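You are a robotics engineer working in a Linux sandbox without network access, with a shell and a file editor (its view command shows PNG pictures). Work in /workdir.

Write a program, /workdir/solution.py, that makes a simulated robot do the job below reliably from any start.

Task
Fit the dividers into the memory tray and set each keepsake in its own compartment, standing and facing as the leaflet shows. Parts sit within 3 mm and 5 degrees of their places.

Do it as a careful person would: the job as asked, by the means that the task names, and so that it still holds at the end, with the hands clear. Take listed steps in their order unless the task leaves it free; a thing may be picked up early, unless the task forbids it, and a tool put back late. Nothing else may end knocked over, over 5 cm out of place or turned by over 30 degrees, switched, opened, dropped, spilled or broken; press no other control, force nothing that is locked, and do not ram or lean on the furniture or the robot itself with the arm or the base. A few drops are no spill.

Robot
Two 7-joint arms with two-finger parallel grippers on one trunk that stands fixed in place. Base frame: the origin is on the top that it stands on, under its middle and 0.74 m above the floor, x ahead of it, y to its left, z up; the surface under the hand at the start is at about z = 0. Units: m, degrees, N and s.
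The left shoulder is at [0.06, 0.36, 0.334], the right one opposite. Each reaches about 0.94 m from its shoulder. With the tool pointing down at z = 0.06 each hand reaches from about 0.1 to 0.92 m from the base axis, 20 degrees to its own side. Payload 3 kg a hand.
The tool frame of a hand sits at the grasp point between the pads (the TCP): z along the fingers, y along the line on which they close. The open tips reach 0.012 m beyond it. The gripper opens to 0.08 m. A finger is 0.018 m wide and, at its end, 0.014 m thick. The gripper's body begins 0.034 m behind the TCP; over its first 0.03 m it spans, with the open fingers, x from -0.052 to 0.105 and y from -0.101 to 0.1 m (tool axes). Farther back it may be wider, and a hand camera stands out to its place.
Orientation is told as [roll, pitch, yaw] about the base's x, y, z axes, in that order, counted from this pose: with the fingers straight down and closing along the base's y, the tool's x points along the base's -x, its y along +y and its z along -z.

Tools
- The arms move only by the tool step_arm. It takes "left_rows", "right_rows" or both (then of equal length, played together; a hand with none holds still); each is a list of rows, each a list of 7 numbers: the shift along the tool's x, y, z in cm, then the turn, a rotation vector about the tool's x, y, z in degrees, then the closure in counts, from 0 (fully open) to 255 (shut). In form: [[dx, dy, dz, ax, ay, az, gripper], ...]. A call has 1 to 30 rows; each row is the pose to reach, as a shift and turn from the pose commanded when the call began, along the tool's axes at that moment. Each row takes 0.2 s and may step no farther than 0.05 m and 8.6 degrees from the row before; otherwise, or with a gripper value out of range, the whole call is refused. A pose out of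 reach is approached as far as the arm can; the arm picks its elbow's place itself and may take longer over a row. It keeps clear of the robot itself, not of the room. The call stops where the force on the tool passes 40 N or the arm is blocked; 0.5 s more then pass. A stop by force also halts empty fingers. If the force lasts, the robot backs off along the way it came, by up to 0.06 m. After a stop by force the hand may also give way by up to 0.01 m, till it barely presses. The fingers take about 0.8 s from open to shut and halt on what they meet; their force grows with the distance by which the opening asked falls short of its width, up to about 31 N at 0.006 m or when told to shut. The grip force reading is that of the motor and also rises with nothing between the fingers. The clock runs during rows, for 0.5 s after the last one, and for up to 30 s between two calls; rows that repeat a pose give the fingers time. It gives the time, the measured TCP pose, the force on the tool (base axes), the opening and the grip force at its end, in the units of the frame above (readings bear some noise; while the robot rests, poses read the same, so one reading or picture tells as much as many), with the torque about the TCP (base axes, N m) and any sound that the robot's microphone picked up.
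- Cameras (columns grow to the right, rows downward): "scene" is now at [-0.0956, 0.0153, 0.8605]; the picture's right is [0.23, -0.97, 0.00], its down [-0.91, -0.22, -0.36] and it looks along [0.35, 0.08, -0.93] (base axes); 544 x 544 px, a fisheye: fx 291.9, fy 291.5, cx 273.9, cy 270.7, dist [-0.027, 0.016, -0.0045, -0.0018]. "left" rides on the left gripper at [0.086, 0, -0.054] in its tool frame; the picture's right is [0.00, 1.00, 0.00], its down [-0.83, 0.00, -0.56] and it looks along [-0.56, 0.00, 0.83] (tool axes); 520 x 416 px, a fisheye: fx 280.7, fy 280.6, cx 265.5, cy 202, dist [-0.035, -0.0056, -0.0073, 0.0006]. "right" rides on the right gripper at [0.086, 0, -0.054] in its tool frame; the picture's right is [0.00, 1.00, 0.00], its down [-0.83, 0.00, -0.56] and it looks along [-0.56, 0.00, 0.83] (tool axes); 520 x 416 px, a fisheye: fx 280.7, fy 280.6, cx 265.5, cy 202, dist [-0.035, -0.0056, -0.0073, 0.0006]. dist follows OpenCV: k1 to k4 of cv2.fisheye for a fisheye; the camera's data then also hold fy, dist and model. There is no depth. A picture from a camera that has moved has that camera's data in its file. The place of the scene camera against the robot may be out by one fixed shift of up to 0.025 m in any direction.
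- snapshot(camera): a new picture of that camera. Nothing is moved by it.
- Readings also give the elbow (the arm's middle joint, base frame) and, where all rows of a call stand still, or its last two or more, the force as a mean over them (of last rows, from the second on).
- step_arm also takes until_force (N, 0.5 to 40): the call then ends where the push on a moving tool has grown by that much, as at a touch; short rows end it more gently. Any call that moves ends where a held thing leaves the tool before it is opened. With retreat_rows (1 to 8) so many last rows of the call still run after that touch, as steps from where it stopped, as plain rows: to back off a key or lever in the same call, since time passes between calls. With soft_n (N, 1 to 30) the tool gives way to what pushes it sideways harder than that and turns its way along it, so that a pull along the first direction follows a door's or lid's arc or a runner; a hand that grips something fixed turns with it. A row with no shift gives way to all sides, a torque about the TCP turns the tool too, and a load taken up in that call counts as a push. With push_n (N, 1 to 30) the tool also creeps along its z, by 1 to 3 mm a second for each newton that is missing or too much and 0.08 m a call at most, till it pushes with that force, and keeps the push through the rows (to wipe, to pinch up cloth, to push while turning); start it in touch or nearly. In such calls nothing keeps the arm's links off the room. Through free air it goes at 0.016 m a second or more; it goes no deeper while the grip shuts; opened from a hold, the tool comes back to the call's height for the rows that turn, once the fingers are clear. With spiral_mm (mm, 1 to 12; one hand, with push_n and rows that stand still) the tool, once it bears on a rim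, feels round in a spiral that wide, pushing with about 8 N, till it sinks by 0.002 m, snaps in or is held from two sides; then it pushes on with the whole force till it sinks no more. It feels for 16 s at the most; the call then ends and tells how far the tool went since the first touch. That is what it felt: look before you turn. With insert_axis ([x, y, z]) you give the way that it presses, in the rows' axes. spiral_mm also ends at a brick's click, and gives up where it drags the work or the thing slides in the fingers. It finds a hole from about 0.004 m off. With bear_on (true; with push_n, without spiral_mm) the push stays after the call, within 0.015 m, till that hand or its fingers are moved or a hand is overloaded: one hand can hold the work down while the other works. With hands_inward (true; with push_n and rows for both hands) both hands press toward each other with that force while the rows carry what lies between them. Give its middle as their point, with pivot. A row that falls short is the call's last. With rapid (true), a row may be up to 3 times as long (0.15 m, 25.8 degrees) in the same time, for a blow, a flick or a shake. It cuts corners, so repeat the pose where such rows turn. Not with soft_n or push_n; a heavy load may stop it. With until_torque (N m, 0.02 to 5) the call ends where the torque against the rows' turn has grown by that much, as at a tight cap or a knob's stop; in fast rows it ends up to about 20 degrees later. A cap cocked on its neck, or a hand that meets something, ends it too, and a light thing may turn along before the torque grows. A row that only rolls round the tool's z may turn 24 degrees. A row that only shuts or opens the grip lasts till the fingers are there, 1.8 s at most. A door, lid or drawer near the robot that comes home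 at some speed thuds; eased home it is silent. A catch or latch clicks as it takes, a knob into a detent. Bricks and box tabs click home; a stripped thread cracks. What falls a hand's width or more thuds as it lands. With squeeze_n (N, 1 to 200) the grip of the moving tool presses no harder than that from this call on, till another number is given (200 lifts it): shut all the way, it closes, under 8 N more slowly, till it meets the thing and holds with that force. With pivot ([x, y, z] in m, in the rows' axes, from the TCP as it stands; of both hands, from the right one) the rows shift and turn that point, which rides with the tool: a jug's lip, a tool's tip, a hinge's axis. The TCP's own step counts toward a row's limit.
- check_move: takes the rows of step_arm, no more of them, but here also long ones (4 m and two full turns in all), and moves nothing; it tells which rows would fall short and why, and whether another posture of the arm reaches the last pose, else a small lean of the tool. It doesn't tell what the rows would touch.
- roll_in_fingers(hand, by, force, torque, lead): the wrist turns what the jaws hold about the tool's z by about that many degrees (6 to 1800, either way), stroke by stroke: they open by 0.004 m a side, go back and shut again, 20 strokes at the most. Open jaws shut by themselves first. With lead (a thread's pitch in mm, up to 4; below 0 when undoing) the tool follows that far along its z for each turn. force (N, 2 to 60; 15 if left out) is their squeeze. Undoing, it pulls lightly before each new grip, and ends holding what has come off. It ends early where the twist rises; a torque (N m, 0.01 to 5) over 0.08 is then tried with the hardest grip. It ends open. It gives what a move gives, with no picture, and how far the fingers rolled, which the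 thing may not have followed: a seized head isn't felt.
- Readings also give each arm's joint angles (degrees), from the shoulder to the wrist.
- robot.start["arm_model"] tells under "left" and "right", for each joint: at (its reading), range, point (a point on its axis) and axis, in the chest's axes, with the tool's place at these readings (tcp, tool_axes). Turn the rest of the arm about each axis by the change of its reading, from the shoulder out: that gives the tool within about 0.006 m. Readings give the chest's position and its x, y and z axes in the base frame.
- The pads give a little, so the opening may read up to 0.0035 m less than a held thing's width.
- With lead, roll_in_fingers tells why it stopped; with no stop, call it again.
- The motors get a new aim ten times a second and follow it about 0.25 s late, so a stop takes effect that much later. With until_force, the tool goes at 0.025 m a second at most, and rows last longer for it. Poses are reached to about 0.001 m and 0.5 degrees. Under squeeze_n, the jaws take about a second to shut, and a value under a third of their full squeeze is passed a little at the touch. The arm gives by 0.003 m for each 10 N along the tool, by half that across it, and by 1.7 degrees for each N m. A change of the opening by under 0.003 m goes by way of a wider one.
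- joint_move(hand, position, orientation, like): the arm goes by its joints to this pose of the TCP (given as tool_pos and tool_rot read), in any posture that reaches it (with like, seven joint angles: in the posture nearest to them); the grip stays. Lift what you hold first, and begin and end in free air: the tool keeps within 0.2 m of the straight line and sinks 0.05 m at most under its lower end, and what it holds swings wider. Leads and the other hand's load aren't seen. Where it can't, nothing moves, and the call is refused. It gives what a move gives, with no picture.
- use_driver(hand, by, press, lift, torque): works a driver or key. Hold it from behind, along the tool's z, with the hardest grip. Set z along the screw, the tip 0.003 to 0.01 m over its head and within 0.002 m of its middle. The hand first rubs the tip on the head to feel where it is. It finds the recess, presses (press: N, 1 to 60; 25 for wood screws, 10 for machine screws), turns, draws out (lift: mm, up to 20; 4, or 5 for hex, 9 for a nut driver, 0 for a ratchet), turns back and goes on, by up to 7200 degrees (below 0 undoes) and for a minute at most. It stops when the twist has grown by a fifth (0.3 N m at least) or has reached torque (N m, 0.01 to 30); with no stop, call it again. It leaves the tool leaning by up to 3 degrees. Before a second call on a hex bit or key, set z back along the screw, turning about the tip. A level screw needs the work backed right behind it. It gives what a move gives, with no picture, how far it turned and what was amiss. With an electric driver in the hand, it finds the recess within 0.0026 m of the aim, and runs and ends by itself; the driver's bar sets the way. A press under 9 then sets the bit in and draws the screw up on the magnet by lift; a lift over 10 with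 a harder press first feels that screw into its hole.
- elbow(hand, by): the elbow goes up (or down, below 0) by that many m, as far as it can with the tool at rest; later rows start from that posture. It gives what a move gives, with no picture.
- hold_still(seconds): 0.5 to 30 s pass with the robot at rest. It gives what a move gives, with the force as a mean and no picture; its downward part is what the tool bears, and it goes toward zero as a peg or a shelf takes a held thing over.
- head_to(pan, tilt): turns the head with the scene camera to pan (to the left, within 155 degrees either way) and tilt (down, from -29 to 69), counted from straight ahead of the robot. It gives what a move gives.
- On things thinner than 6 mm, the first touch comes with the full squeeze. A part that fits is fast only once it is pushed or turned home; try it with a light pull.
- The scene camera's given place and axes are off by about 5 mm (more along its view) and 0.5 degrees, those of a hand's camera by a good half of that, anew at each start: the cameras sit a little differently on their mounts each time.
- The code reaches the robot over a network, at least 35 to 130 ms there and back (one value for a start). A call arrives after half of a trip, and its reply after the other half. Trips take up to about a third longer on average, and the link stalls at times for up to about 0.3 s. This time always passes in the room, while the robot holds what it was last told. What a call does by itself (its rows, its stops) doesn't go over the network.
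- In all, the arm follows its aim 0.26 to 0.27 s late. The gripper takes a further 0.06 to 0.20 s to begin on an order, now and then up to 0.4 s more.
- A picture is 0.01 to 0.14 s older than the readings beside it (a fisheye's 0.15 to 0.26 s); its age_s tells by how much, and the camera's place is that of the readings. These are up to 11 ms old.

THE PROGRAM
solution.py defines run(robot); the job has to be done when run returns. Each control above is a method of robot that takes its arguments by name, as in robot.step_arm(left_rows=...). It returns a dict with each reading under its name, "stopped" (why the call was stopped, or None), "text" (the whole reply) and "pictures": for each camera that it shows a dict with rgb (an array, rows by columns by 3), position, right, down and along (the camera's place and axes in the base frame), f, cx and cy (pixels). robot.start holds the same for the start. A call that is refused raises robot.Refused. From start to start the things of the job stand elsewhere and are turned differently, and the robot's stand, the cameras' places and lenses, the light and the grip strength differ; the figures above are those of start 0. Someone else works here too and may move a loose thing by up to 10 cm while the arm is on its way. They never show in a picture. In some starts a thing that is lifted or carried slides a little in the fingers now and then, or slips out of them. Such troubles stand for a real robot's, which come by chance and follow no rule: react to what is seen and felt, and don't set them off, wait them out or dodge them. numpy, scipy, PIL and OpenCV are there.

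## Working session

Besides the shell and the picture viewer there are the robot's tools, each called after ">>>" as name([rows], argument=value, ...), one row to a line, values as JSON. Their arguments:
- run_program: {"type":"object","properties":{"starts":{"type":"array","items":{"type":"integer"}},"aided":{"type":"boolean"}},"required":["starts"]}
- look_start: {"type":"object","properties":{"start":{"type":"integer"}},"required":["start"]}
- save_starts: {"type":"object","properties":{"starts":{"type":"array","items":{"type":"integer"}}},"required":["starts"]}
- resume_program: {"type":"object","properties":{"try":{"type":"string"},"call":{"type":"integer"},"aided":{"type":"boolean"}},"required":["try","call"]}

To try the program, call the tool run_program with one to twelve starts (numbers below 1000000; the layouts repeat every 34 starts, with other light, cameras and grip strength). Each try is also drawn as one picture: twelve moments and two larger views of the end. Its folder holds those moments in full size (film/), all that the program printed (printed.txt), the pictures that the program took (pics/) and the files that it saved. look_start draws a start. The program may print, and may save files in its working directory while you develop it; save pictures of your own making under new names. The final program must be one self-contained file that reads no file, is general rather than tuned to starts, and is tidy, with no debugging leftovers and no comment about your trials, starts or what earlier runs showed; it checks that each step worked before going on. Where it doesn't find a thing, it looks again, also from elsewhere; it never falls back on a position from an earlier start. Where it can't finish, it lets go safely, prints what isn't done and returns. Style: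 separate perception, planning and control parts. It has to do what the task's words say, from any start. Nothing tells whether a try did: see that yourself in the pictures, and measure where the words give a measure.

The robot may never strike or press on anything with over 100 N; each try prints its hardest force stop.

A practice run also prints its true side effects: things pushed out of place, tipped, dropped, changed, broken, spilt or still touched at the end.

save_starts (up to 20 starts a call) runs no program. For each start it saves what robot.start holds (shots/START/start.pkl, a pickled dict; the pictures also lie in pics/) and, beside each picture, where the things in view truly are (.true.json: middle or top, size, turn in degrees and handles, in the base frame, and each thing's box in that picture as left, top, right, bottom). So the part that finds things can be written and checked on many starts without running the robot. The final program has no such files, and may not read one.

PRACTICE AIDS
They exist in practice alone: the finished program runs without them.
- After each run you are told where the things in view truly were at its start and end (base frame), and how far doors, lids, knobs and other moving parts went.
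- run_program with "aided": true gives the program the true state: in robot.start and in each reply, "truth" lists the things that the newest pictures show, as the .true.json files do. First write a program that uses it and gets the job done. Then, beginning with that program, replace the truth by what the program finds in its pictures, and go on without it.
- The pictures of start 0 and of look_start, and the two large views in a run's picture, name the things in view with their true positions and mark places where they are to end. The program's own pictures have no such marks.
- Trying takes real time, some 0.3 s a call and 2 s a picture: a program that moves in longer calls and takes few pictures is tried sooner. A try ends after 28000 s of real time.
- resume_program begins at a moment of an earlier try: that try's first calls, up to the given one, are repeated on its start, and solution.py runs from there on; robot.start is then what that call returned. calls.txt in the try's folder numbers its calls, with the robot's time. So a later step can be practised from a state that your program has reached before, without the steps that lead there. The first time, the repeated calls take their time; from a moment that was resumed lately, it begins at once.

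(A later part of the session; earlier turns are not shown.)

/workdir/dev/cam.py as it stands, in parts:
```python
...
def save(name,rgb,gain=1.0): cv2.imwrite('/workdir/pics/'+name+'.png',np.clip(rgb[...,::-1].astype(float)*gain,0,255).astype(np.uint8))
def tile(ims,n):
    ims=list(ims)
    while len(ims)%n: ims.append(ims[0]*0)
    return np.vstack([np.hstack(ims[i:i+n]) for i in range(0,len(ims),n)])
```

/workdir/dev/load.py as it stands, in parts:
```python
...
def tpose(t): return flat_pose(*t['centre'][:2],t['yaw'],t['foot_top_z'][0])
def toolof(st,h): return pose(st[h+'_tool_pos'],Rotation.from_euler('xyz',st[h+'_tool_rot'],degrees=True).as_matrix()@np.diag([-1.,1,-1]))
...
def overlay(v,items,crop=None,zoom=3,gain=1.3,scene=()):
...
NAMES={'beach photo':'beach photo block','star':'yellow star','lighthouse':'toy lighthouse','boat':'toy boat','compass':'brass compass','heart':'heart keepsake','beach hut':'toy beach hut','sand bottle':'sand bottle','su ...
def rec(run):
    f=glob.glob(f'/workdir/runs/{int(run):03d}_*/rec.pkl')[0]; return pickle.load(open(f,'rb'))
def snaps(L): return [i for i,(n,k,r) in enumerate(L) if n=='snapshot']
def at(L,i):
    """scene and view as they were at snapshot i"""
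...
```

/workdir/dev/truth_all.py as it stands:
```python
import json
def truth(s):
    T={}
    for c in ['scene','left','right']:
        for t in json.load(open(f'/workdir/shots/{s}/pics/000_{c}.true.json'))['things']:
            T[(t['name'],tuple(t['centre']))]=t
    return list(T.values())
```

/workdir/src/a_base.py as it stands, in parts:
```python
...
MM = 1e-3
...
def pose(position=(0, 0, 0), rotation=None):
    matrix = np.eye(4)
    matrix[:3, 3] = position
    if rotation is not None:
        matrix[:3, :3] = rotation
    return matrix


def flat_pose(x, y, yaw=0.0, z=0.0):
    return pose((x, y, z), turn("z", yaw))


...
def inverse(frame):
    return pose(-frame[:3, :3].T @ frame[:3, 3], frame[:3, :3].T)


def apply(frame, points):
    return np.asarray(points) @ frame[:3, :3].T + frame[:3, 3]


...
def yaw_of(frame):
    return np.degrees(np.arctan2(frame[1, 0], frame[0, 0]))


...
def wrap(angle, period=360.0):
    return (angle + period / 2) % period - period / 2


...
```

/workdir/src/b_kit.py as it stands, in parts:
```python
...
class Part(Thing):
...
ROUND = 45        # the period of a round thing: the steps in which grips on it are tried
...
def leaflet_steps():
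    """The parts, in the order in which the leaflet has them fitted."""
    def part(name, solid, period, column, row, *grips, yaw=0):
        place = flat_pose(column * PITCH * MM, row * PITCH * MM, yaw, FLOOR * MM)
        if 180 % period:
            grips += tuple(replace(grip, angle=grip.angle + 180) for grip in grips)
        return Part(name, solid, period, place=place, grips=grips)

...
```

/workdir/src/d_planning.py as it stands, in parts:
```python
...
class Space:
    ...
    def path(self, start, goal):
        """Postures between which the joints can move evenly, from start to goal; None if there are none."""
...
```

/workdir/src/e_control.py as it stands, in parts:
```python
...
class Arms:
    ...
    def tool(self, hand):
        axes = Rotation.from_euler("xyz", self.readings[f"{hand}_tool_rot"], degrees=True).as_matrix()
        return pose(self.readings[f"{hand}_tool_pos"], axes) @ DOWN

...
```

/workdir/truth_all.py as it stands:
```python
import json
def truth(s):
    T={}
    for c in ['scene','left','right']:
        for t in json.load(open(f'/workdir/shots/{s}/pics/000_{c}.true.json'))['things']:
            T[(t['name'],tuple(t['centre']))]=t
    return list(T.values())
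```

```bash
cd /workdir; grep -v "see tray" runs/013_start31/notes.txt | cut -c1-130 | sed -n '1,32p;72,200p' | grep -v released
```

```text
[22] left 4 calibrated 0.936813802375084 [ 0.3505 -0.0333] -82.39592405845026 [4.4985 3.2311 0.7867] [-0.418  -0.0397  0.0935]
[39] right 4 calibrated 0.9234753943960443 [ 0.3504 -0.0334] -82.36432229596927 [-0.1074 -0.0275 -2.0784] [0.039  0.2233 0.0733]
[39] long divider right 2.6 True Grip(width=4, tips=12, angle=0, x=-47, y=0, cost=0)
[43]   see long divider [381.4 314.    6. ] 104.54 c3.0 v1.00 e0.97
[46]   see long divider [381.3 314.    6. ] 104.53 c2.9 v0.80 e0.96
[48]   gripped False 0.0034 [ 0.3 -0.8  0.5] [-0.3   0.    0.1   0.03  0.04  0.02]
[52]   held [-0.8  0.3 -0.8] [ 0.   -1.19 -0.14] e0.73
[56]   held [ 0.1 -0.2  0.1] [0.   0.11 0.06] e0.93
[59]   held [-0.2 -0.  -0. ] [-0.    0.08  0.  ] e0.88
[62]    over None [-0.44 -0.04 24.72 -0.61  0.57 33.95] [0. 0. 0.] [0. 0. 0.]
[63]    near in False [-0.29 -0.46 20.02 -0.46  0.14 29.25] [ 0.5 -0.5 -0.8] [-0.03 -0.01  0.02]
[65]    far in False [ 0.39 -0.56 20.38  0.39  0.05 20.38] [ 1.1 -0.5  0.1] [-0.   -0.03  0.01]
[66]    down False [ 0.08 -0.49 12.08  0.08 -0.31 12.08] [ 0.8 -0.9 -0.1] [-0.04 -0.04  0.  ]
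[67]    down False [ 0.19 -0.4   1.28  0.19 -0.22  1.28] [ 0.9 -0.2 -0.4] [-0.   -0.03  0.04]
[68]    home True [-0.31 -0.41 -1.7  -0.32 -0.23  0.49] [ 0.6 -1.8 -0.1] [-0.02 -0.02 -0.03]
[72]   see long divider [381.3 -28.2  10. ] 97.66 c1.3 v0.96 e0.48
[72]   error [-1.3  0.4 -0. ] 0.0
[72] long divider right 3.2 True Grip(width=4, tips=12, angle=0, x=-47, y=0, cost=0)
[76]   see long divider [341.2 303.3   6. ] 104.54 c3.0 v1.00 e0.96
[79]   see long divider [341.1 303.4   6. ] 104.5 c2.9 v0.80 e0.97
[81]   gripped False 0.0033 [-0.2 -0.6 -0.1] [ 0.1  -0.1  -0.6  -0.03  0.01 -0.01]
[85]   held [-0.7  0.1 -0.3] [-0.   -0.79 -0.04] e0.75
[89]   held [-0.1  0.   0. ] [ 0.01  0.09 -0.08] e0.93
[92]   held [ 0.  -0.   0.1] [-0.01  0.08  0.04] e0.86
[95]    over None [ 0.48  0.44 26.07  0.39 -1.29 32.7 ] [0. 0. 0.] [0. 0. 0.]
[96]    near in False [ 0.55 -0.53 20.97  0.46 -2.27 27.6 ] [-0.8  1.  -0.2] [0.04 0.   0.02]
[98]    far in False [ 0.91  0.26 20.27  0.9  -1.02 22.06] [-0.8 -0.1  1.5] [ 0.04 -0.27  0.04]
[99]    down False [ 0.33 -0.15 13.55  0.33 -1.44 13.15] [ 0.2 -0.2  1.6] [ 0.01 -0.29  0.05]
[100]    down True [ 0.63 -0.19  6.55  0.62 -1.48  6.15] [-0.3  0.9 -0.1] [0.03 0.03 0.03]
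[101]    home True [ 0.42 -0.27  6.55  0.41 -1.55  6.15] [ 0.  -0.5 -0.2] [0.   0.03 0.07]
[186]   held [ 0.9 -0.1 -0.1] [-0.01  1.55 -0.05] e0.81
[189]   held [ 0.8  0.1 -0.3] [-0.    0.86 -0.05] e0.67
[192]    over None [-0.11  0.16 26.5  -0.25  0.04 33.74] [0. 0. 0.] [0. 0. 0.]
[193]    near in False [ 0.15 -0.18 22.2   0.01 -0.29 29.44] [-0.5 -0.6  1. ] [-0.03  0.02  0.04]
[195]    far in False [-0.45 -0.54 21.76 -0.45 -0.65 21.04] [0.7 1.2 0.7] [-0.04  0.03 -0.01]
[196]    down False [-0.57 -0.76 14.36 -0.57 -0.54 13.64] [-0.4  0.7  0.4] [0. 0. 0.]
[197]    down False [-0.85 -0.49  2.76 -0.85 -0.6   2.04] [-0.   0.4  0.7] [-0.01 -0.03  0.04]
[198]    home True [-1.09 -0.6   1.59 -1.09 -0.38  0.54] [-0.5  0.2  1.2] [-0.    0.07  0.02]
[202]   see short divider [361.1 -94.6  10. ] -172.72 c0.5 v0.96 e0.33
[202]   error [ 2.7 -0.   0. ] -0.3
[202] beach photo left 4.8 True Grip(width=44, tips=10, angle=90, x=0, y=0, cost=0.5)
[208]   see beach photo [ 406.5 -227.3    0. ] 99.8 c3.3 v1.00 e0.77
[211]   see beach photo [ 405.8 -227.8    0. ] 99.84 c3.2 v1.00 e0.70
[213]   gripped False 0.043 [-0.2 -0.   0.1] [-0.5   0.2   0.1  -0.01  0.    0.03]
[217]   held [ 0.3  0.3 -1.2] [0.09 0.64 0.12] e0.75
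[221]   held [0.2 0.2 0. ] [-0.18  0.3  -0.04] e0.78
[225]   held [-0.4 -0.1  0.2] [ 0.08 -0.4   0.16] e0.80
[227]   down 0.016050792023695696 False False [ 0.1 -0.1 16.1] [-0.7   0.    0.3  -0.02  0.   -0.01]
[232]   see beach photo [400.  67.  10.] -82.26 c2.4 v1.00 e0.81
[232]   error [0.2 0.4 0. ] 0.1
[232] star left 8.4 True Grip(width=35, tips=9.5, angle=0, x=0, y=2.5, cost=0)
[238]   see star [ 252.3 -385.5    0. ] 5.97 c4.3 v1.00 e0.93
[241]   see star [ 252.9 -385.4    0. ] 5.67 c4.1 v1.00 e0.77
[243]   gripped False 0.0352 [-0.4 -1.   0.1] [ 0.1   0.   -0.1  -0.01  0.    0.01]
[247]   held [-1.8  0.9  0.9] [-0.08 -2.6   0.52] e0.85
[252]   held [-0.7  0.4  0.7] [-2.04  0.56 -1.19] e0.86
[256]   held [-0.7 -0.2  0.7] [-0.18  0.26 -0.  ] e0.65
[258]   down 0.01320888088700544 False False [ 0.1 -0.1 14. ] [ 0.5   0.7  -0.5   0.01 -0.02  0.  ]
[263]   see star [415.2 -51.8  10. ] -85.22 c4.4 v0.98 e0.48
[263]   error [-4.2 -0.4 -0. ] -2.7
[263] lighthouse right 2.3 True Grip(width=22, tips=20, angle=0, x=0, y=0, cost=0)
[269]   see lighthouse [ 537.3 -285.     0. ] 16.76 c3.9 v1.00 e0.83
[272]   see lighthouse [ 537.5 -285.3    0. ] 13.2 c4.0 v1.00 e0.79
[274]   gripped False 0.0206 [-0.5 -0.2  0.3] [ 0.4   0.6  -1.    0.    0.03 -0.02]
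[278]   held [-0.1 -0.2 -0.9] [ 0.31 -1.66 -1.15] e0.65
[282]   held [ 0.2  0.1 -0.2] [-0.36 -0.32 -0.5 ] e0.51
[286]   held [ 0.2 -0.1 -0.3] [ 0.04 -0.5  -0.6 ] e0.50
[288]   down 0.0 False True [0.4 0.7 0.7] [-0.2   0.6   1.4  -0.04  0.04  0.03]
[293]   see lighthouse [ 425.1 -117.6   10. ] 145.01 c1.2 v1.00 e0.58
[293]   error [ 0.3  1.2 -0. ] 2.4
[293] boat right 7.0 True Grip(width=12, tips=15, angle=0, x=0, y=0, cost=0)
[298]   see boat [ 329.4 -461.2    0. ] 79.4 c3.7 v1.00 e0.53
[301]   see boat [ 329.3 -461.2    0. ] 80.06 c3.7 v1.00 e0.50
[303]   gripped False 0.0111 [0.4 0.5 0.3] [ 0.    1.1   1.2   0.01 -0.05  0.  ]
[307]   held [-0.9  0.2 -1.3] [-1.08 -2.97  0.46] e0.62
[308] SETBACK joint_move was refused: it found no way there; nothing moved
[315] boat right 7.0 True Grip(width=12, tips=15, angle=0, x=0, y=0, cost=0)
[320]   see boat [ 327.9 -462.     0. ] 72.25 c3.7 v1.00 e0.58
[323]   see boat [ 327.9 -462.1   -0. ] 72.86 c3.9 v1.00 e0.51
[325]   gripped False 0.0112 [0.1 0.2 0. ] [-0.5   0.6   0.6   0.04 -0.01 -0.01]
[329]   held [-0.5  0.1 -1. ] [-0.23 -1.93  0.33] e0.58
[330] SETBACK joint_move was refused: it found no way there; nothing moved
[337] boat right 7.0 True Grip(width=12, tips=15, angle=0, x=0, y=0, cost=0)
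[342]   see boat [ 325.8 -464.9    0. ] 72.46 c3.8 v1.00 e0.56
[345]   see boat [ 325.7 -465.1    0. ] 72.67 c3.8 v1.00 e0.55
[347]   gripped False 0.0115 [ 0.4  0.4 -0.1] [ 0.3  -1.2   0.5   0.01 -0.01 -0.04]
[351]   held [-1.3  0.2 -1.1] [-0.51 -3.35  0.59] e0.62
[357]   held [ 0.4 -0.   0.1] [ 0.05  0.37 -0.23] e0.66
[361]   held [-0.5 -0.2  0.3] [0.18 0.12 0.18] e0.63
[363]   down 0.0 False True [0.1 0.8 0.5] [-0.9   0.    1.   -0.03 -0.01 -0.01]
[368]   see boat [338.2  58.4  10. ] 99.61 c2.2 v0.98 e0.72
[368]   error [ 0.4  0.1 -0. ] 2.0
[368] compass left 4.2 True Grip(width=36, tips=9, angle=30, x=0, y=0, cost=0)
[374]   see compass [ 220.3 -226.5    0. ] 135.18 c4.4 v1.00 e0.90
[377]   see compass [ 220.3 -226.7    0. ] 135.2 c4.2 v1.00 e0.82
[379]   gripped False 0.0334 [ 0.2 -0.1 -0.2] [-0.2  -0.2  -0.8  -0.03 -0.03 -0.01]
[383]   held [ 0.4  0.1 -0.7] [ 0.93  0.54 -0.01] e0.83
[386]   held [-0.2  0.1  0.2] [-0.25  0.05 -0.19] e0.83
[390]   held [-1.3 -0.1  0.7] [-0.07 -0.66  0.14] e0.70
[392]   down 0.015776429590134873 False False [-0.5 -0.3 16.6] [ 0.    0.    0.2   0.01  0.01 -0.02]
[397]   see compass [345.2  -1.8  10. ] 7.76 c1.6 v1.00 e0.44
[397]   error [-0.8 -1.1 -0. ] 0.1
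[397] heart right 6.0 True Grip(width=33, tips=9, angle=139, x=3.3, y=3.8, cost=0)
[403]   see heart [154.  -14.6   0. ] 67.9 c4.1 v1.00 e0.90
[406]   see heart [154.1 -14.6   0. ] 67.75 c4.1 v1.00 e0.84
[408]   gripped False 0.0325 [0.4 0.5 0.2] [-0.3  -0.5  -0.2  -0.04  0.01  0.  ]
[412]   held [ 0.3  0.2 -1.5] [-0.01  3.18 -0.47] e0.73
[415]   held [ 0.6  0.  -0.7] [-0.05 -0.1  -0.35] e0.63
[419]   held [-1.  -0.2  0.7] [ 0.   -0.75 -0.75] e0.60
[421]   down 0.017604377035385668 False False [ 1.1  0.1 18. ] [-0.7   0.4  -0.6  -0.01 -0.02  0.05]
[426]   see heart [357.3 -62.8  10. ] -81.05 c4.5 v1.00 e0.66
[426]   error [-1.  3.  0.] 1.3
[426] beach hut left 2.3 True Grip(width=28, tips=24, angle=0, x=0, y=0, cost=0)
[433]   see beach hut [ 469.2 -272.     0. ] -116.94 c4.5 v1.00 e0.95
[436]   see beach hut [ 468.8 -272.6    0. ] -116.84 c4.4 v1.00 e0.89
[438]   gripped False 0.0272 [0.  0.5 0.3] [-0.9   0.4   0.4   0.03 -0.01  0.  ]
[442]   held [-0.4  0.6 -1. ] [-0.07  0.53 -0.18] e0.82
[446]   held [-0.4  0.   2. ] [0.08 2.55 0.14] e0.89
[450]   held [-1.8 -0.4  0.7] [ 1.5  -1.48  1.32] e0.79
[452]   down 0.0 False False [ 0.1  0.5 -1.1] [-0.1  -0.3   0.3   0.01  0.03  0.  ]
[457]   see beach hut [ 363.2 -123.1   10. ] 97.84 c4.3 v1.00 e0.45
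[457]   error [-2.3  0.7 -0. ] 0.2
[457] sand bottle right 3.0 True Grip(width=24.6, tips=14, angle=0, x=0, y=0, cost=0)
[463]   see sand bottle [ 504.4 -133.1    0. ] 0.89 c4.1 v1.00 e0.59
[466]   see sand bottle [ 504.3 -133.1    0. ] 3.73 c3.7 v1.00 e0.55
[468]   gripped False 0.0235 [0.5 0.7 0.5] [-0.4  -0.5   0.2  -0.03  0.    0.03]
[472]   held [-0.4  0.4 -2.1] [-0.13 -4.29 -2.04] e0.71
[475]   held [ 0.6 -0.8  0.4] [ 1.14 -1.8  -3.99] e0.57
[479]   held [ 2.5  0.  -0.9] [-0.12  0.72  0.53] e0.46
[481]   down 0.014000000000000005 False False [ 1.  -0.1 14. ] [ 0.3  -0.7  -0.5   0.01 -0.02 -0.01]
[486]   see sand bottle [278.6  52.5  10. ] 87.65 c1.4 v1.00 e0.33
[486]   error [-1.6  2.   0. ] -10.0
[486] sunset photo left 4.4 True Grip(width=34, tips=10, angle=270, x=0, y=0, cost=0)
[493]   see sunset photo [ 318.1 -276.1    0. ] 104.53 c3.8 v1.00 e0.94
[496]   see sunset photo [ 319.7 -275.3    0. ] 104.35 c3.9 v1.00 e0.87
[498]   gripped False 0.0331 [ 0.5 -1.  -0.1] [ 0.3   0.6  -0.2  -0.02  0.    0.03]
[502]   held [-2.4  0.2 -0.4] [ 0.97  0.14 -0.03] e0.83
[506]   held [ 0.8  0.1 -0.7] [-0.52  0.05 -0.29] e0.80
[510]   held [-0.5  0.   0.4] [-0.03 -0.14  0.1 ] e0.83
[512]   down 0.016353708389728345 False False [ 0.  -0.6 16.7] [ 0.    0.5   0.4   0.01 -0.03  0.03]
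[517]   see sunset photo [283.9 -12.1  10. ] 99.49 c0.1 v1.00 e0.76
[517] SETBACK the sunset photo isn't there
[523] no plan sunset photo
[523] pail left 4.6 True Grip(width=33, tips=20, angle=0, x=0, y=0, cost=0)
[527]   see pail [ 138.3 -203.8    0. ] 4.0 c4.1 v1.00 e0.76
[530]   see pail [ 138.3 -203.8    0. ] 14.19 c4.2 v1.00 e0.68
[532]   gripped False 0.0311 [-0.1  0.4 -0.3] [-0.5   0.1  -0.5  -0.01  0.04 -0.02]
[536]   held [-0.9  0.7 -0.3] [-0.25  0.36 -1.  ] e0.86
[539]   held [-1.9 -0.2  1. ] [-0.32 -0.5  -0.2 ] e0.62
```

```bash
cd /workdir; python - <<'E'
exec(open('/workdir/dev/load.py').read())
L=pickle.load(open('runs/013_start31/rec.pkl','rb'))
i=snaps(L)[12]; print(L[i][2].keys()); print(L[i][2]['truth'][:3])
E
```

```text
dict_keys(['stopped', 'text', 'taken', 'truth', 'pictures', 'belief'])
[{'name': 'memory tray', 'centre': [0.351, -0.033, 0.017], 'size': [0.27, 0.208, 0.034], 'yaw': -82.0, 'tilt': 0, 'foot_top_z': [0.0, 0.034]}, {'name': 'long divider', 'centre': [0.341, 0.303, 0.018], 'size': [0.252, 0.004, 0.024], 'yaw': -76.0, 'tilt': 0, 'foot_top_z': [0.006, 0.03]}, {'name': 'long divider', 'centre': [0.382, 0.313, 0.094], 'size': [0.252, 0.004, 0.024], 'yaw': -75.0, 'tilt': 1, 'foot_top_z': [0.081, 0.107]}]
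```

```bash
cd /workdir; cat >> dev/load.py <<'E'
def recs(pat):
    return [(os.path.basename(os.path.dirname(f)),pickle.load(open(f,'rb'))) for f in sorted(glob.glob(f'/workdir/runs/{pat}*/rec.pkl'))]
def truth_at(L,i):
    return L[i][2].get('truth') or []
def true_error(part,t,tray):
    """error of a truth entry against the part's place: x,y,z mm in the place's frame, yaw"""
    P=flat_pose(*tray['centre'][:2],tray['yaw'])@part.place
    T=flat_pose(*t['centre'][:2],t['yaw'],t['foot_top_z'][0])@pose((0,-0.0019 if part.name=='star' else 0,0))
    e=inverse(P)@T
    return e[:3,3]*1000,(0 if part.period==ROUND else wrap(yaw_of(e),part.period)),t.get('tilt',0)
def judge(T):
    tray=[t for t in T if t['name']=='memory tray'][0]; out=[]
    for p in leaflet_steps():
        c=[true_error(p,t,tray) for t in T if t['name']==NAMES[p.name]]
        if not c: out.append(p.name[:7]+' ?'); continue
        e,y,tl=min(c,key=lambda q:np.linalg.norm(q[0]))
        bad=np.hypot(*e[:2])>2.6 or abs(y)>4.4 or abs(e[2])>1.5 or tl>3
        out.append(('!!' if bad else '')+f"{p.name[:7]} {e[0]:.1f},{e[1]:.1f}"+(f",z{e[2]:.0f}" if abs(e[2])>.6 else '')+(f" {y:.0f}°" if abs(y)>.9 else '')+(f" t{tl}" if tl else ''))
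    return ' | '.join(out)
E
python - <<'E'
exec(open('/workdir/dev/load.py').read())
for n,L in recs('013'):
    print(n,judge(truth_at(L,snaps(L)[-1])))
E
grep -h SETBACK runs/013*/notes.txt | cut -c1-200;  grep -v "see tray" runs/013_start18/notes.txt | cut -c1-130 | sed -n '18,36p'; grep -v "see tray" runs/013_start22/notes.txt | cut -c1-130 | sed -n '63,80p'; grep -v "see tray" runs/013_start33/notes.txt | cut -c1-130 | sed -n '63,72p'
```

```text
013_start18 long di -0.1,0.0 | !!long di 3.4,-7.9,z-1 -7° t9 | !!short d -0.1,-1.0,z3 1° t6 | !!short d -6.9,-2.2,z5 2° t8 | !!short d -15.8,-1.6,z7 2° t7 | beach p 0.8,-0.2 | star 1.8,-0.7 -1° | lightho 0.8,1.3 | boat -2.1,0.7 | compass -1.1,0.9 -1° | heart 0.0,0.1 | beach h 0.1,-0.8 | !!sand bo 5.2,-2.1 | !!sunset  11.4,-5.7 5° | pail -1.8,-1.0
013_start22 long di 0.8,0.1 | long di 0.2,-0.3 t2 | short d 0.5,-0.6 | short d 0.0,0.0 -1° | !!short d 2.4,-0.8,z6 -1° t5 | !!beach p 3.2,2.4 -2° | !!star 2.7,-0.0 -1° | !!lightho -2.8,-0.5 | !!boat -2.5,1.7 | !!compass -2.0,2.0 -1° | !!heart 0.3,0.2 7° | beach h -0.2,0.7 | !!sand bo 1.1,2.8 | sunset  1.0,-1.8 -3° | !!pail 3.5,-1.7
013_start31 long di 0.4,0.3 | long di 0.8,0.6 | short d 0.6,-0.5 -1° | short d -0.1,-1.0 -1° | short d -0.7,-0.5 | beach p 0.9,1.4 | star -2.4,0.0 -1° | lightho 1.7,1.4 | boat 1.2,0.8 | compass -0.4,-0.6 | !!heart -0.2,3.7 3° | beach h -1.9,1.3 1° | !!sand bo -2.0,3.7 | sunset  1.2,0.6 1° | pail 0.8,1.0
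013_start33 long di -0.7,0.2 | long di -0.3,-0.1 | !!short d 0.1,-61.0 | short d 0.1,1.0 | short d -0.4,0.7 | beach p -0.1,-0.9 | !!star -3.6,-4.4 1° | lightho -0.9,0.7 | !!boat -2.3,2.0 1° | compass -1.3,-1.6 1° | heart 1.3,1.6 3° | beach h 1.6,1.1 -1° | sand bo -2.1,-1.4 | sunset  -0.6,1.0 | !!pail 1.9,2.2
[213] SETBACK the beach photo isn't there
[463] SETBACK the hand was stopped in free air
[473] SETBACK the sunset photo isn't there
[483] SETBACK the sunset photo isn't there
[493] SETBACK the sunset photo isn't there
[308] SETBACK joint_move was refused: it found no way there; nothing moved
[330] SETBACK joint_move was refused: it found no way there; nothing moved
[517] SETBACK the sunset photo isn't there
[105] SETBACK joint_move was refused: it found no way there; nothing moved
[178] SETBACK the short divider isn't there
[432] SETBACK the sunset photo isn't there
[73]   error [-0.6 -0.2  0. ] -0.1
[73] long divider right 3.1 True Grip(width=4, tips=12, angle=0, x=-47, y=0, cost=0)
[77]   see long divider [351.9 362.1   6. ] 123.19 c3.0 v1.00 e0.97
[80]   see long divider [352.  361.7   6. ] 123.16 c2.8 v0.72 e0.96
[82]   gripped False 0.0032 [-0.4 -0.5  0.4] [-0.4  -0.2   0.3   0.    0.01  0.04]
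[86]   held [ 0.4 -0.4 -4.7] [ 1.61  6.04 -0.  ] e0.70
[90]   held [ 4.   0.2 27. ] [-1.18  7.13  0.1 ] e0.98
[93]   held [ 0.9  0.4 -0.4] [-0.03  1.97 -0.35] e0.80
[96]    over None [-0.02  0.4  25.62 -0.18 -0.76 34.69] [0. 0. 0.] [0. 0. 0.]
[97]    near in True [-0.4  -0.31 23.22 -0.57 -1.47 32.29] [-0.3  0.9 -0.1] [-0.04 -0.    0.01]
[99]    far in True [-0.21  0.2  23.32 -0.38 -0.96 32.39] [ 2.5 -0.6 -1.2] [-0.05 -0.01  0.02]
[100]    down True [ 0.07  0.05 23.26 -0.03  0.97 30.12] [ 2.9 -0.3 -1.2] [-0.03 -0.01  0.01]
[101]    down True [-0.1  -0.04 18.32 -0.14  0.88 22.55] [3.6 1.4 0.6] [-0.03 -0.03  0.  ]
[102]    home True [-0.3  -0.15 18.42 -0.34  0.78 22.65] [ 3.4  0.2 -0.3] [-0.01 -0.06  0.02]
[103]   released 0.0072 [-0.9  -1.    0.2   0.01  0.    0.01]
[106]   see long divider [299.8   9.5  10. ] 89.21 c1.5 v0.98 e0.52
[106]   error [ 5.6 -0.3 -0. ] 0.4
[106] short divider right 2.7 True Grip(width=4, tips=12, angle=0, x=-16, y=0, cost=0)
[110]   see short divider [246.9 293.1   6. ] 123.13 c2.4 v1.00 e1.00
[163]    home True [-1.13  0.19 -1.22 -1.13 -0.43 -1.86] [ 0.4  1.  -0.5] [-0.01 -0.09  0.02]
[164]   released 0.0067 [ 1.1   0.1  -0.2   0.01 -0.02  0.02]
[167]   see short divider [272.7  46.6  10. ] 96.39 c1.1 v0.97 e0.61
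[167]   error [-2.5  0.7 -0. ] 0.1
[167] short divider right 2.9 True Grip(width=4, tips=12, angle=0, x=-16, y=0, cost=0)
[171]   see short divider [310.6 301.    6. ] 103.65 c2.8 v1.00 e1.00
[174]   see short divider [310.5 301.2   6. ] 103.64 c2.8 v1.00 e1.00
[176]   gripped False 0.0034 [ 0.3  0.8 -0.1] [ 0.4  -0.3   0.6  -0.03 -0.01  0.02]
[180]   held [-0.6  0.3  0.8] [ 0.01 -0.1  -0.08] e0.97
[184]   held [-0.9 -0.3 -0.1] [ 0.01 -1.32 -0.06] e0.77
[187]   held [-0.1  0.1  0.3] [-0.01 -0.08 -0.01] e0.84
[190]    over None [ 0.66  0.8  25.82  0.43 -0.5  35.08] [0. 0. 0.] [0. 0. 0.]
[191]    near in False [ 0.18  0.96 20.22 -0.06 -0.34 29.48] [ 0.6 -0.1 -0.8] [-0.   -0.01  0.  ]
[193]    far in False [ 0.15  1.49 19.77  0.15  0.5  20.09] [ 1.1 -0.9  0.4] [0.01 0.15 0.01]
[194]    down True [ 0.16  1.25 18.76  0.16  0.28 20.07] [ 1.7 -0.5  0.8] [-0.    0.08 -0.01]
[195]    down True [ 0.38  0.95 17.67  0.38 -0.36 17.98] [ 2.5 -1.8 -0.4] [-0.04 -0.01  0.03]
[196]    home True [ 0.49  0.51 15.34  0.49 -0.11 14.99] [ 0.6 -0.4  0. ] [0.01 0.03 0.  ]
[197]   released 0.0089 [-0.4   0.8   0.5   0.    0.    0.02]
[171]    far in False [-0.65  0.26 21.97 -0.65  0.08 20.78] [-0.5  1.  -1.3] [-0.06 -0.01  0.05]
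[172]    down False [-0.1   0.7  14.97 -0.1   0.53 13.78] [-0.1  0.6 -0.8] [-0.02  0.    0.11]
[173]    down False [-0.17  0.97  4.37 -0.17  0.79  3.18] [-1.3 -3.1  0.1] [-0.04 -0.05  0.09]
[174]    home True [ 0.1   0.68  0.87  0.1   0.51 -0.32] [-0.7  1.1  0.1] [-0.02  0.03  0.07]
[175]   released 0.0087 [-0.1   0.8  -0.6   0.02  0.02  0.01]
[178]   see short divider [346.7 120.5  10. ] -172.04 c0.1 v0.70 e0.37
[178] SETBACK the short divider isn't there
[184] no plan short divider
[184] beach photo left 4.6 True Grip(width=44, tips=10, angle=90, x=0, y=0, cost=0.5)
[188]   see beach photo [ 365.2 -181.1    0. ] -118.43 c3.6 v1.00 e0.88
```

```bash
cd /workdir; cat > dev/t_drop.py <<'E'
exec(open('/workdir/dev/load.py').read())
import re
rows={}
for n,L in recs(sys.argv[1]):
    S=snaps(L); name=None
    for line in open(f'runs/{n}/notes.txt'):
        m=re.match(r'\[(\d+)\] (\S.*?) (left|right) [\d.]+ (True|False) Grip',line)
        if m: name,hand=m[2],m[3]
        m=re.match(r'\[(\d+)\]   down ([\d.]+) ',line)
        if m and 'divider' not in name:
            i=[s for s in S if s>int(m[1])][0]; j=[s for s in S if s>i][0]
            p=[q for q in leaflet_steps() if q.name==name][0]
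            def err(k):
                T=truth_at(L,k); t=[x for x in T if x['name']==NAMES[name]]; tr=[x for x in T if x['name']=='memory tray']
                if not t or not tr: return None
                return true_error(p,t[0],tr[0])
            a,b=err(i),err(j)
            if a and b: rows.setdefault(name,[]).append(f"{n[9:]}{hand[0]} pre({a[0][0]:4.1f},{a[0][1]:4.1f},{a[0][2]:2.0f} {a[1]:2.0f}° t{a[2]}) d({b[0][0]-a[0][0]:4.1f},{b[0][1]-a[0][1]:4.1f} {b[1]-a[1]:2.0f}°)")
for k,v in rows.items(): print(f'{k[:9]:9s}',' | '.join(v))
E
python dev/t_drop.py 013
```

```text
beach pho 18l pre( 0.9, 0.4,16  0° t0) d( 0.0, 0.0  0°) | 22l pre(-0.0, 0.1,13  1° t0) d( 2.1, 0.8 -2°) | 31l pre( 0.9, 1.4,15  0° t0) d( 0.0, 0.0  0°) | 33l pre(-0.1,-0.9,17  0° t0) d( 0.0, 0.0  0°)
star      18l pre(-1.1,-2.4,21  0° t1) d( 3.9, 1.7 -1°) | 22l pre(-0.5,-0.2,33 -0° t2) d( 2.0,-0.2  0°) | 31l pre(-2.4, 0.0,16 -1° t0) d( 0.0, 0.0  0°) | 33r pre(-3.3,-1.5,13  0° t2) d( 0.7,-3.1  1°)
lighthous 18l pre( 1.8, 1.3,-1  0° t0) d( 0.0, 0.0  0°) | 22l pre(-2.9, 0.9,-1  0° t1) d( 0.1,-1.5  0°) | 31r pre( 1.6, 0.4,-1  0° t0) d( 0.1, 1.0  0°) | 33r pre(-0.0,-0.4,-1  0° t0) d(-0.9, 1.1  0°)
boat      18l pre(-2.1, 1.7, 0 -1° t1) d( 0.0, 0.0  0°) | 22l pre(-1.5, 1.5, 0 -1° t2) d(-1.0, 0.1  1°) | 31r pre( 1.2, 0.8,-1  0° t1) d( 0.0, 0.0  0°) | 33r pre(-1.3, 1.9,-1  1° t1) d(-1.0, 0.1  0°)
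compass   18r pre(-0.1, 0.9,28 -0° t0) d(-1.0,-0.0 -1°) | 22r pre(-2.0, 2.0,16 -1° t0) d( 0.0, 0.0  0°) | 31l pre(-0.4,-0.6,17  0° t0) d( 0.0, 0.0  0°) | 33l pre(-1.3,-1.6,15  1° t0) d( 0.0, 0.0  0°)
heart     18l pre( 1.0, 0.1,13  0° t1) d(-1.0,-0.0  0°) | 22l pre( 0.3, 0.2,17  7° t0) d( 0.0, 0.0  0°) | 31r pre( 0.5, 1.6,16  1° t0) d(-0.7, 2.1  2°) | 33l pre( 1.3, 1.6,17  3° t1) d( 0.0, 0.0  0°)
beach hut 18r pre( 0.0, 0.2, 1  0° t0) d( 0.0,-1.0  0°) | 22l pre(-0.3,-0.3, 1 -1° t0) d( 0.1, 1.0  1°) | 31l pre(-2.1, 0.3, 1  1° t1) d( 0.1, 1.0  0°) | 33l pre( 1.6, 1.1, 3 -1° t0) d( 0.0, 0.0  0°)
sand bott 18r pre(-1.9,-0.3,12  0° t1) d( 7.1,-1.8  0°) | 22l pre( 1.1, 2.8,14  0° t0) d( 0.0, 0.0  0°) | 31r pre(-2.0, 3.7,10  0° t0) d( 0.0, 0.0  0°) | 33l pre(-2.1,-1.4,10  0° t1) d( 0.0, 0.0  0°)
pail      18l pre(-1.8,-0.0,19  0° t0) d( 0.0,-1.0  0°) | 22r pre( 0.9, 1.7,11  0° t2) d( 2.6,-3.3  0°) | 31l pre( 0.7,-0.0, 5  0° t0) d( 0.1, 1.0  0°) | 33l pre( 0.9, 2.3, 5  0° t0) d( 1.0,-0.1  0°)
sunset ph 22l pre( 2.0,-1.9,12 -3° t1) d(-1.0, 0.1  0°) | 31l pre( 0.2, 0.7,16 -1° t1) d( 1.0,-0.1  2°) | 33l pre(-0.6, 1.0,15  0° t0) d( 0.0, 0.0  0°)
```

```bash
cd /workdir; cat > /tmp/t.py <<'E'
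exec(open('/workdir/dev/load.py').read())
n,L=recs('013_start31')[0]
ims=[]
def part(sc,name): return [p for p in sc.parts if p.name==name][0]
for name,idx in (('star',(241,244,247,256)),('sunset photo',(496,499,502,510)),('sand bottle',(466,469,472,479))):
    for i in idx:
        sc,v=at(L,i); S=snaps(L); nxt=S[S.index(i)+1]
        p=part(sc,name); P=part(at(L,nxt)[0],name).pose
        ims.append(overlay(v,[(p.solid,P)],(apply(P,p.solid.centre),90),zoom=2,gain=1.1))
save('m',tile(ims,4))
E
python /tmp/t.py
```

```text
(no output)
```

View /workdir/pics/m.png

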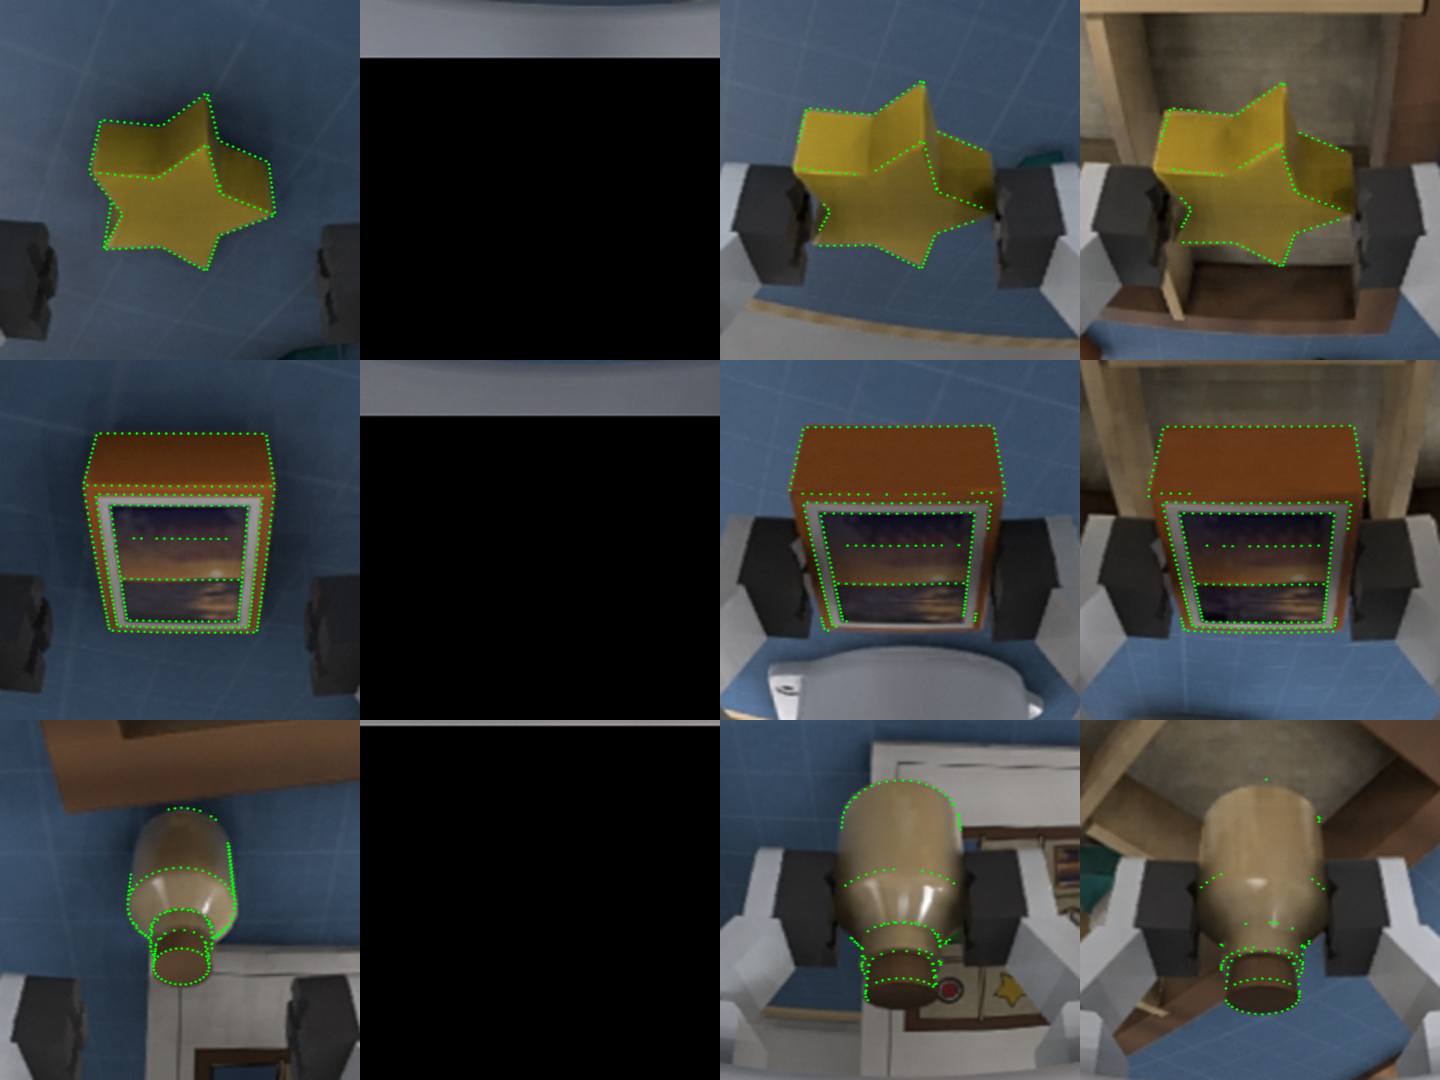

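```bash
cd /workdir; cat > dev/t_slide.py <<'E'
exec(open('/workdir/dev/load.py').read())
import re
def episodes(n,L):
    """(name, hand, snapshots while held)"""
    S=snaps(L); out=[]; cur=None
    for line in open(f'runs/{n}/notes.txt'):
        m=re.match(r'\[(\d+)\] (\S.*?) (left|right) [\d.]+ (True|False) Grip',line)
        if m: name,hand=m[2],m[3]
        m=re.match(r'\[(\d+)\]   gripped',line)
        if m: cur=int(m[1])
        m=re.match(r'\[(\d+)\] +(released|SETBACK)',line)
        if m and cur: out.append((name,hand,[s for s in S if cur<s<=int(m[1])])); cur=None
    return out
def state(L,i):
    st={}
    for _,_,q in L[:i+1]:
        if isinstance(q,dict): st.update(q)
    return st
if __name__=='__main__':
  for n,L in recs(sys.argv[1]):
    for name,hand,idx in episodes(n,L):
        rel=[]
        for i in idx:
            st=state(L,i); tool=toolof(st,hand); T=[t for t in truth_at(L,i) if t['name']==NAMES[name]]
            if not T: continue
            t=min(T,key=lambda t:np.linalg.norm(np.array(t['centre'])-tool[:3,3]))
            rel.append((*apply(inverse(tool),t['centre'])*1000,wrap(t['yaw']-yaw_of(tool),180),t['tilt'],st[hand+'_grip_width']*1000))
        rel=np.array(rel); d=rel-rel[0]; d[:,3]=wrap(d[:,3],180)
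        if np.abs(d[:,:3]).max()>1.8 or np.abs(d[:,3:5]).max()>2.2:
            print(n[9:],name,hand,idx,' '.join(f'({a[0]:.1f},{a[1]:.1f},{a[2]:.1f} y{a[3]:.0f} t{a[4]:.0f} w{a[5]:.1f})' for a in d[1:]))
E
python dev/t_slide.py 013
```

```text
18 long divider right [83, 86, 90, 93, 98] (5.3,0.5,31.0 y-1 t21 w-0.6) (1.7,-0.0,23.8 y-0 t13 w-0.6) (3.6,1.0,27.5 y0 t2 w-0.6) (3.4,0.9,27.8 y1 t1 w-0.6)
18 short divider right [180, 183, 187, 190, 195] (-0.4,0.1,-0.1 y-0 t0 w0.0) (0.1,0.1,-0.4 y-0 t0 w0.0) (-0.4,-0.9,0.0 y0 t3 w0.0) (-0.2,-0.2,-0.7 y-0 t3 w0.0)
18 star left [258, 261, 264, 268, 271] (-0.4,-0.1,-0.5 y-0 t1 w0.0) (0.5,-0.5,-1.1 y0 t1 w0.0) (0.4,0.0,-0.9 y-1 t3 w0.0) (0.0,0.1,-0.7 y-1 t1 w0.0)
18 boat left [310, 313, 316, 320, 323] (0.0,-0.2,0.1 y1 t1 w0.0) (0.2,0.9,0.4 y1 t1 w0.0) (0.4,0.5,0.0 y-0 t4 w0.0) (0.3,0.1,-0.2 y0 t1 w0.0)
18 sand bottle right [424, 427, 430, 434, 437] (-0.3,0.5,1.1 y-0 t1 w0.0) (0.0,0.2,1.0 y0 t1 w0.0) (-0.7,-0.3,0.6 y0 t6 w0.0) (0.3,0.1,1.2 y-0 t1 w0.0)
22 long divider right [82, 85, 88, 91, 96] (-0.2,0.7,-0.1 y-0 t0 w0.0) (0.7,0.2,2.4 y0 t2 w0.0) (0.8,0.1,3.0 y-0 t0 w0.0) (0.3,-0.0,2.6 y-0 t0 w0.0)
22 star left [243, 246, 252, 256, 259] (0.3,-0.1,0.2 y0 t1 w0.0) (2.0,0.1,3.3 y0 t3 w-0.6) (2.0,0.6,3.1 y0 t1 w-0.6) (2.4,-0.2,3.9 y0 t2 w-0.6)
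22 boat left [299, 302, 306, 310, 313] (-0.2,0.8,-0.4 y-0 t0 w0.0) (0.5,0.5,-0.2 y-0 t0 w0.0) (-0.1,-0.1,-0.5 y-0 t4 w0.0) (0.2,0.4,-0.5 y-1 t0 w0.0)
22 heart left [359, 362, 367, 371, 374] (-0.3,0.1,0.1 y0 t0 w0.0) (0.2,0.1,0.2 y0 t0 w0.0) (-0.1,-0.1,0.5 y-0 t5 w0.0) (-0.0,0.6,0.0 y0 t0 w0.0)
22 sand bottle left [416, 419, 422, 426, 429] (0.2,-0.1,0.9 y0 t0 w0.0) (-0.0,0.3,0.1 y0 t0 w0.0) (0.3,0.9,0.2 y-0 t5 w0.0) (0.3,-0.1,0.8 y-0 t0 w0.0)
22 sunset photo left [442, 445, 448, 452, 455] (-0.5,-0.5,0.5 y0 t0 w0.0) (-0.4,0.1,4.6 y0 t0 w-0.1) (-0.5,-0.4,4.7 y1 t7 w-0.1) (-0.8,-0.8,4.7 y0 t1 w-0.1)
31 short divider right [115, 118, 121, 124, 129] (0.4,0.3,-0.1 y0 t0 w0.0) (-0.1,0.3,-0.0 y-0 t0 w0.0) (-0.3,0.4,0.4 y1 t1 w0.0) (-0.1,-0.0,0.4 y0 t3 w0.0)
31 short divider right [146, 149, 153, 156, 161] (-0.3,-0.3,-0.1 y0 t0 w-0.6) (0.0,0.3,0.3 y0 t0 w-0.6) (-0.3,0.5,-0.4 y0 t3 w-0.6) (0.2,0.1,0.1 y1 t4 w-0.6)
31 short divider right [179, 182, 186, 189, 194] (-0.1,0.5,1.4 y-0 t2 w0.0) (0.3,0.0,1.2 y-0 t2 w0.0) (0.2,-0.5,2.1 y0 t2 w0.0) (-0.2,0.1,2.0 y-1 t3 w0.0)
31 star left [244, 247, 252, 256, 259] (0.4,-0.0,-0.4 y0 t0 w0.0) (-0.1,0.1,0.1 y-1 t0 w0.0) (0.4,0.4,0.3 y-1 t3 w0.0) (0.0,-0.1,0.4 y0 t0 w0.0)
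31 beach hut left [439, 442, 446, 450, 453] (-0.7,-0.1,0.4 y0 t0 w0.0) (-0.6,-0.1,0.2 y1 t0 w0.0) (-0.3,0.0,0.7 y0 t3 w0.0) (-0.5,0.1,0.8 y0 t1 w0.0)
31 sand bottle right [469, 472, 475, 479, 482] (-0.6,0.0,0.5 y0 t0 w0.0) (-0.4,-0.4,1.4 y2 t0 w-0.3) (-0.3,-0.5,1.5 y1 t6 w-0.3) (0.1,-0.1,1.8 y2 t0 w-0.3)
33 long divider right [48, 51, 55, 58, 63] (0.5,-0.1,0.2 y0 t1 w0.0) (0.1,0.2,0.1 y0 t0 w0.0) (0.3,-0.2,0.2 y1 t2 w0.0) (0.4,0.3,0.1 y1 t3 w0.0)
33 long divider right [81, 84, 88, 91, 96] (0.3,-0.4,-0.0 y-0 t0 w0.0) (0.5,0.1,0.3 y0 t0 w0.0) (0.2,0.1,-0.2 y-0 t1 w0.0) (-0.4,0.3,0.0 y0 t4 w0.0)
33 short divider right [122, 125, 129, 132, 137] (0.1,0.1,-0.5 y0 t0 w0.0) (0.1,0.2,4.6 y0 t2 w-0.4) (0.3,0.7,4.0 y0 t2 w-0.4) (0.4,1.0,4.2 y0 t1 w-0.4)
33 short divider right [155, 158, 162, 165, 170] (0.3,0.1,0.0 y0 t0 w0.0) (-0.1,0.2,0.4 y0 t0 w0.0) (-0.3,-0.5,0.5 y0 t2 w0.0) (-0.1,-0.8,0.1 y1 t3 w0.0)
33 compass left [305, 308, 311, 315, 318] (-0.7,0.0,-0.8 y-0 t0 w0.0) (-0.7,-0.3,2.9 y-2 t0 w-0.5) (-0.2,-0.5,2.8 y-1 t1 w-0.5) (-0.4,-0.2,3.0 y-1 t0 w-0.5)
33 heart left [332, 335, 339, 343, 346] (0.8,0.5,-0.3 y2 t1 w-0.4) (0.5,0.2,0.1 y3 t0 w-0.4) (1.1,0.7,-0.4 y3 t2 w-0.4) (0.8,0.2,0.0 y3 t1 w-0.4)
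33 sand bottle left [386, 389, 392, 396, 399] (-0.3,0.0,0.4 y0 t1 w0.0) (-0.1,0.2,0.8 y-0 t0 w0.0) (-0.5,0.0,0.7 y-0 t5 w0.0) (-0.8,0.0,0.6 y0 t1 w0.0)
```

```bash
cd /workdir; cat > dev/t_see.py <<'E'
__name__='x'
exec(open('/workdir/dev/t_slide.py').read())
OFF={'star':0.0019,'heart':0.0}
bypart={}
for n,L in recs(sys.argv[1]):
    acc={}; k=0
    for line in open(f'runs/{n}/notes.txt'):
        if 'calibrated' in line: print(line.strip()[:140])
        m=re.match(r'\[(\d+)\] (\S.*?) (left|right) [\d.]+ (True|False) Grip',line)
        if m: name,hand,k=m[2],m[3],0
        m=re.match(r'\[(\d+)\]   see (.*?) \[(.*?)\] (\S+)',line)
        if m and m[2]!='tray':
            k+=1
            if k>2: continue
            i=int(m[1]); p=np.array(m[3].split(),float)*MM; yaw=float(m[4]); tool=toolof(state(L,i),hand)
            T=[t for t in truth_at(L,i) if t['name']==NAMES[name]]
            if not T: continue
            t=min(T,key=lambda t:np.linalg.norm(np.array(t['centre'])-p)); P=tpose(t)@pose((0,-OFF.get(name,0),0))
            e=(p-P[:3,3])*1000; e[2]=0
            acc.setdefault((hand,k),[]).append(e@tool[:3,:3]); bypart.setdefault((name,k),[]).append([*(e@tool[:3,:3])[:2],*(e@P[:3,:3])[:2]])
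    print(n,*(f'{h}{k}: {np.mean(v,0)[:2].round(2)}±{np.std(v,0)[:2].round(1)}' for (h,k),v in sorted(acc.items())))
for name in NAMES:
    if (name,1) in bypart: print(f'{name:14s}',*(f'tool{np.mean(bypart[name,k],0)[:2].round(1)} own{np.mean(bypart[name,k],0)[2:].round(1)}' for k in (1,2)))
E
python dev/t_see.py 013
```

```text
[22] left 4 calibrated 0.9344413665743305 [0.3318 0.011 ] -91.09661741316079 [-0.8397  0.4208  1.7215] [ 0.0405 -0.0177 -0.0181]
[38] right 4 calibrated 0.9023224043715847 [0.3319 0.0111] -90.7980690308368 [ 0.627  -1.8084  8.5292] [-0.2532 -0.0265 -0.0717]
013_start18 left1: [-0.52  0.09]±[0.6 0.2] left2: [-10.63   5.67]±[25.2 14.6] right1: [ 7.33 -1.42]±[12.7  3.7] right2: [-0.47  0.29]±[0.4 0.6]
[22] left 4 calibrated 0.9257925072046109 [0.2727 0.0441] -173.55981478799336 [ 2.4243 -0.0071  0.2017] [-0.3007  0.1615 -0.0446]
[39] right 4 calibrated 0.9199522102747909 [0.2726 0.044 ] -173.67885644115265 [ 0.3273  0.8537 -1.7472] [-0.051   0.0584 -0.1239]
013_start22 left1: [-0.41 -0.11]±[0.3 0.4] left2: [-0.66  0.16]±[0.5 0.4] right1: [-0.19 -0.25]±[0.4 0.4] right2: [-0.31 -0.16]±[0.4 0.3]
[22] left 4 calibrated 0.936813802375084 [ 0.3505 -0.0333] -82.39592405845026 [4.4985 3.2311 0.7867] [-0.418  -0.0397  0.0935]
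[39] right 4 calibrated 0.9234753943960443 [ 0.3504 -0.0334] -82.36432229596927 [-0.1074 -0.0275 -2.0784] [0.039  0.2233 0.0733]
013_start31 left1: [-0.3   0.21]±[0.4 0.2] left2: [-0.6   0.47]±[0.5 0.2] right1: [-0.56  0.  ]±[0.4 0.3] right2: [-0.48 -0.  ]±[0.4 0.3]
[21] left 4 calibrated 0.8971248876909255 [0.3583 0.0637] 96.02349184324693 [-0.5779  1.6453 -4.3359] [-0.2743  0.0682 -0.0232]
[38] right 4 calibrated 0.9006960556844548 [0.3584 0.0638] 95.9812723165991 [ 0.4045 -0.6335  0.87  ] [-0.335   0.1835  0.0215]
013_start33 left1: [-0.18  0.06]±[0.3 0.4] left2: [-0.39  0.18]±[0.4 0.3] right1: [-0.59 -0.04]±[0.5 0.4] right2: [-0.57 -0.08]±[0.4 0.4]
beach photo    tool[-0.5  0.1] own[0.4 0.2] tool[-16.4   9. ] own[  9.1 -15.5]
star           tool[-0.4 -0.1] own[0.2 0.2] tool[-0.7  0.2] own[0.1 0.3]
lighthouse     tool[-0.7  0.1] own[-0.2  0.4] tool[-1.   0.2] own[0.1 0.6]
boat           tool[-0.7 -0.1] own[-0.4 -0. ] tool[-0.8  0. ] own[-0.1  0.1]
compass        tool[-0.5 -0.1] own[-0. -0.] tool[-0.7  0.2] own[0.2 0. ]
heart          tool[-0.4  0.3] own[-0.5 -0.3] tool[-0.3  0.4] own[-0.4 -0.4]
beach hut      tool[-0.4  0.1] own[ 0.4 -0. ] tool[-0.7  0.2] own[0.3 0.1]
sand bottle    tool[-0.3 -0. ] own[-0.1 -0.3] tool[-0.5 -0. ] own[-0.2 -0.2]
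sunset photo   tool[11.6 -2.5] own[-1.3 12.2] tool[-1.2  0.2] own[0.1 0.1]
pail           tool[ 0.3 -0. ] own[-0.2 -0.2] tool[0. 0.] own[-0.2 -0.1]
long divider   tool[-0.2 -0.3] own[-0.2  0.3] tool[-0.1 -0.3] own[-0.1  0.3]
short divider  tool[-0.5  0.2] own[-0.5 -0.2] tool[-0.4  0.3] own[-0.4 -0.3]
```

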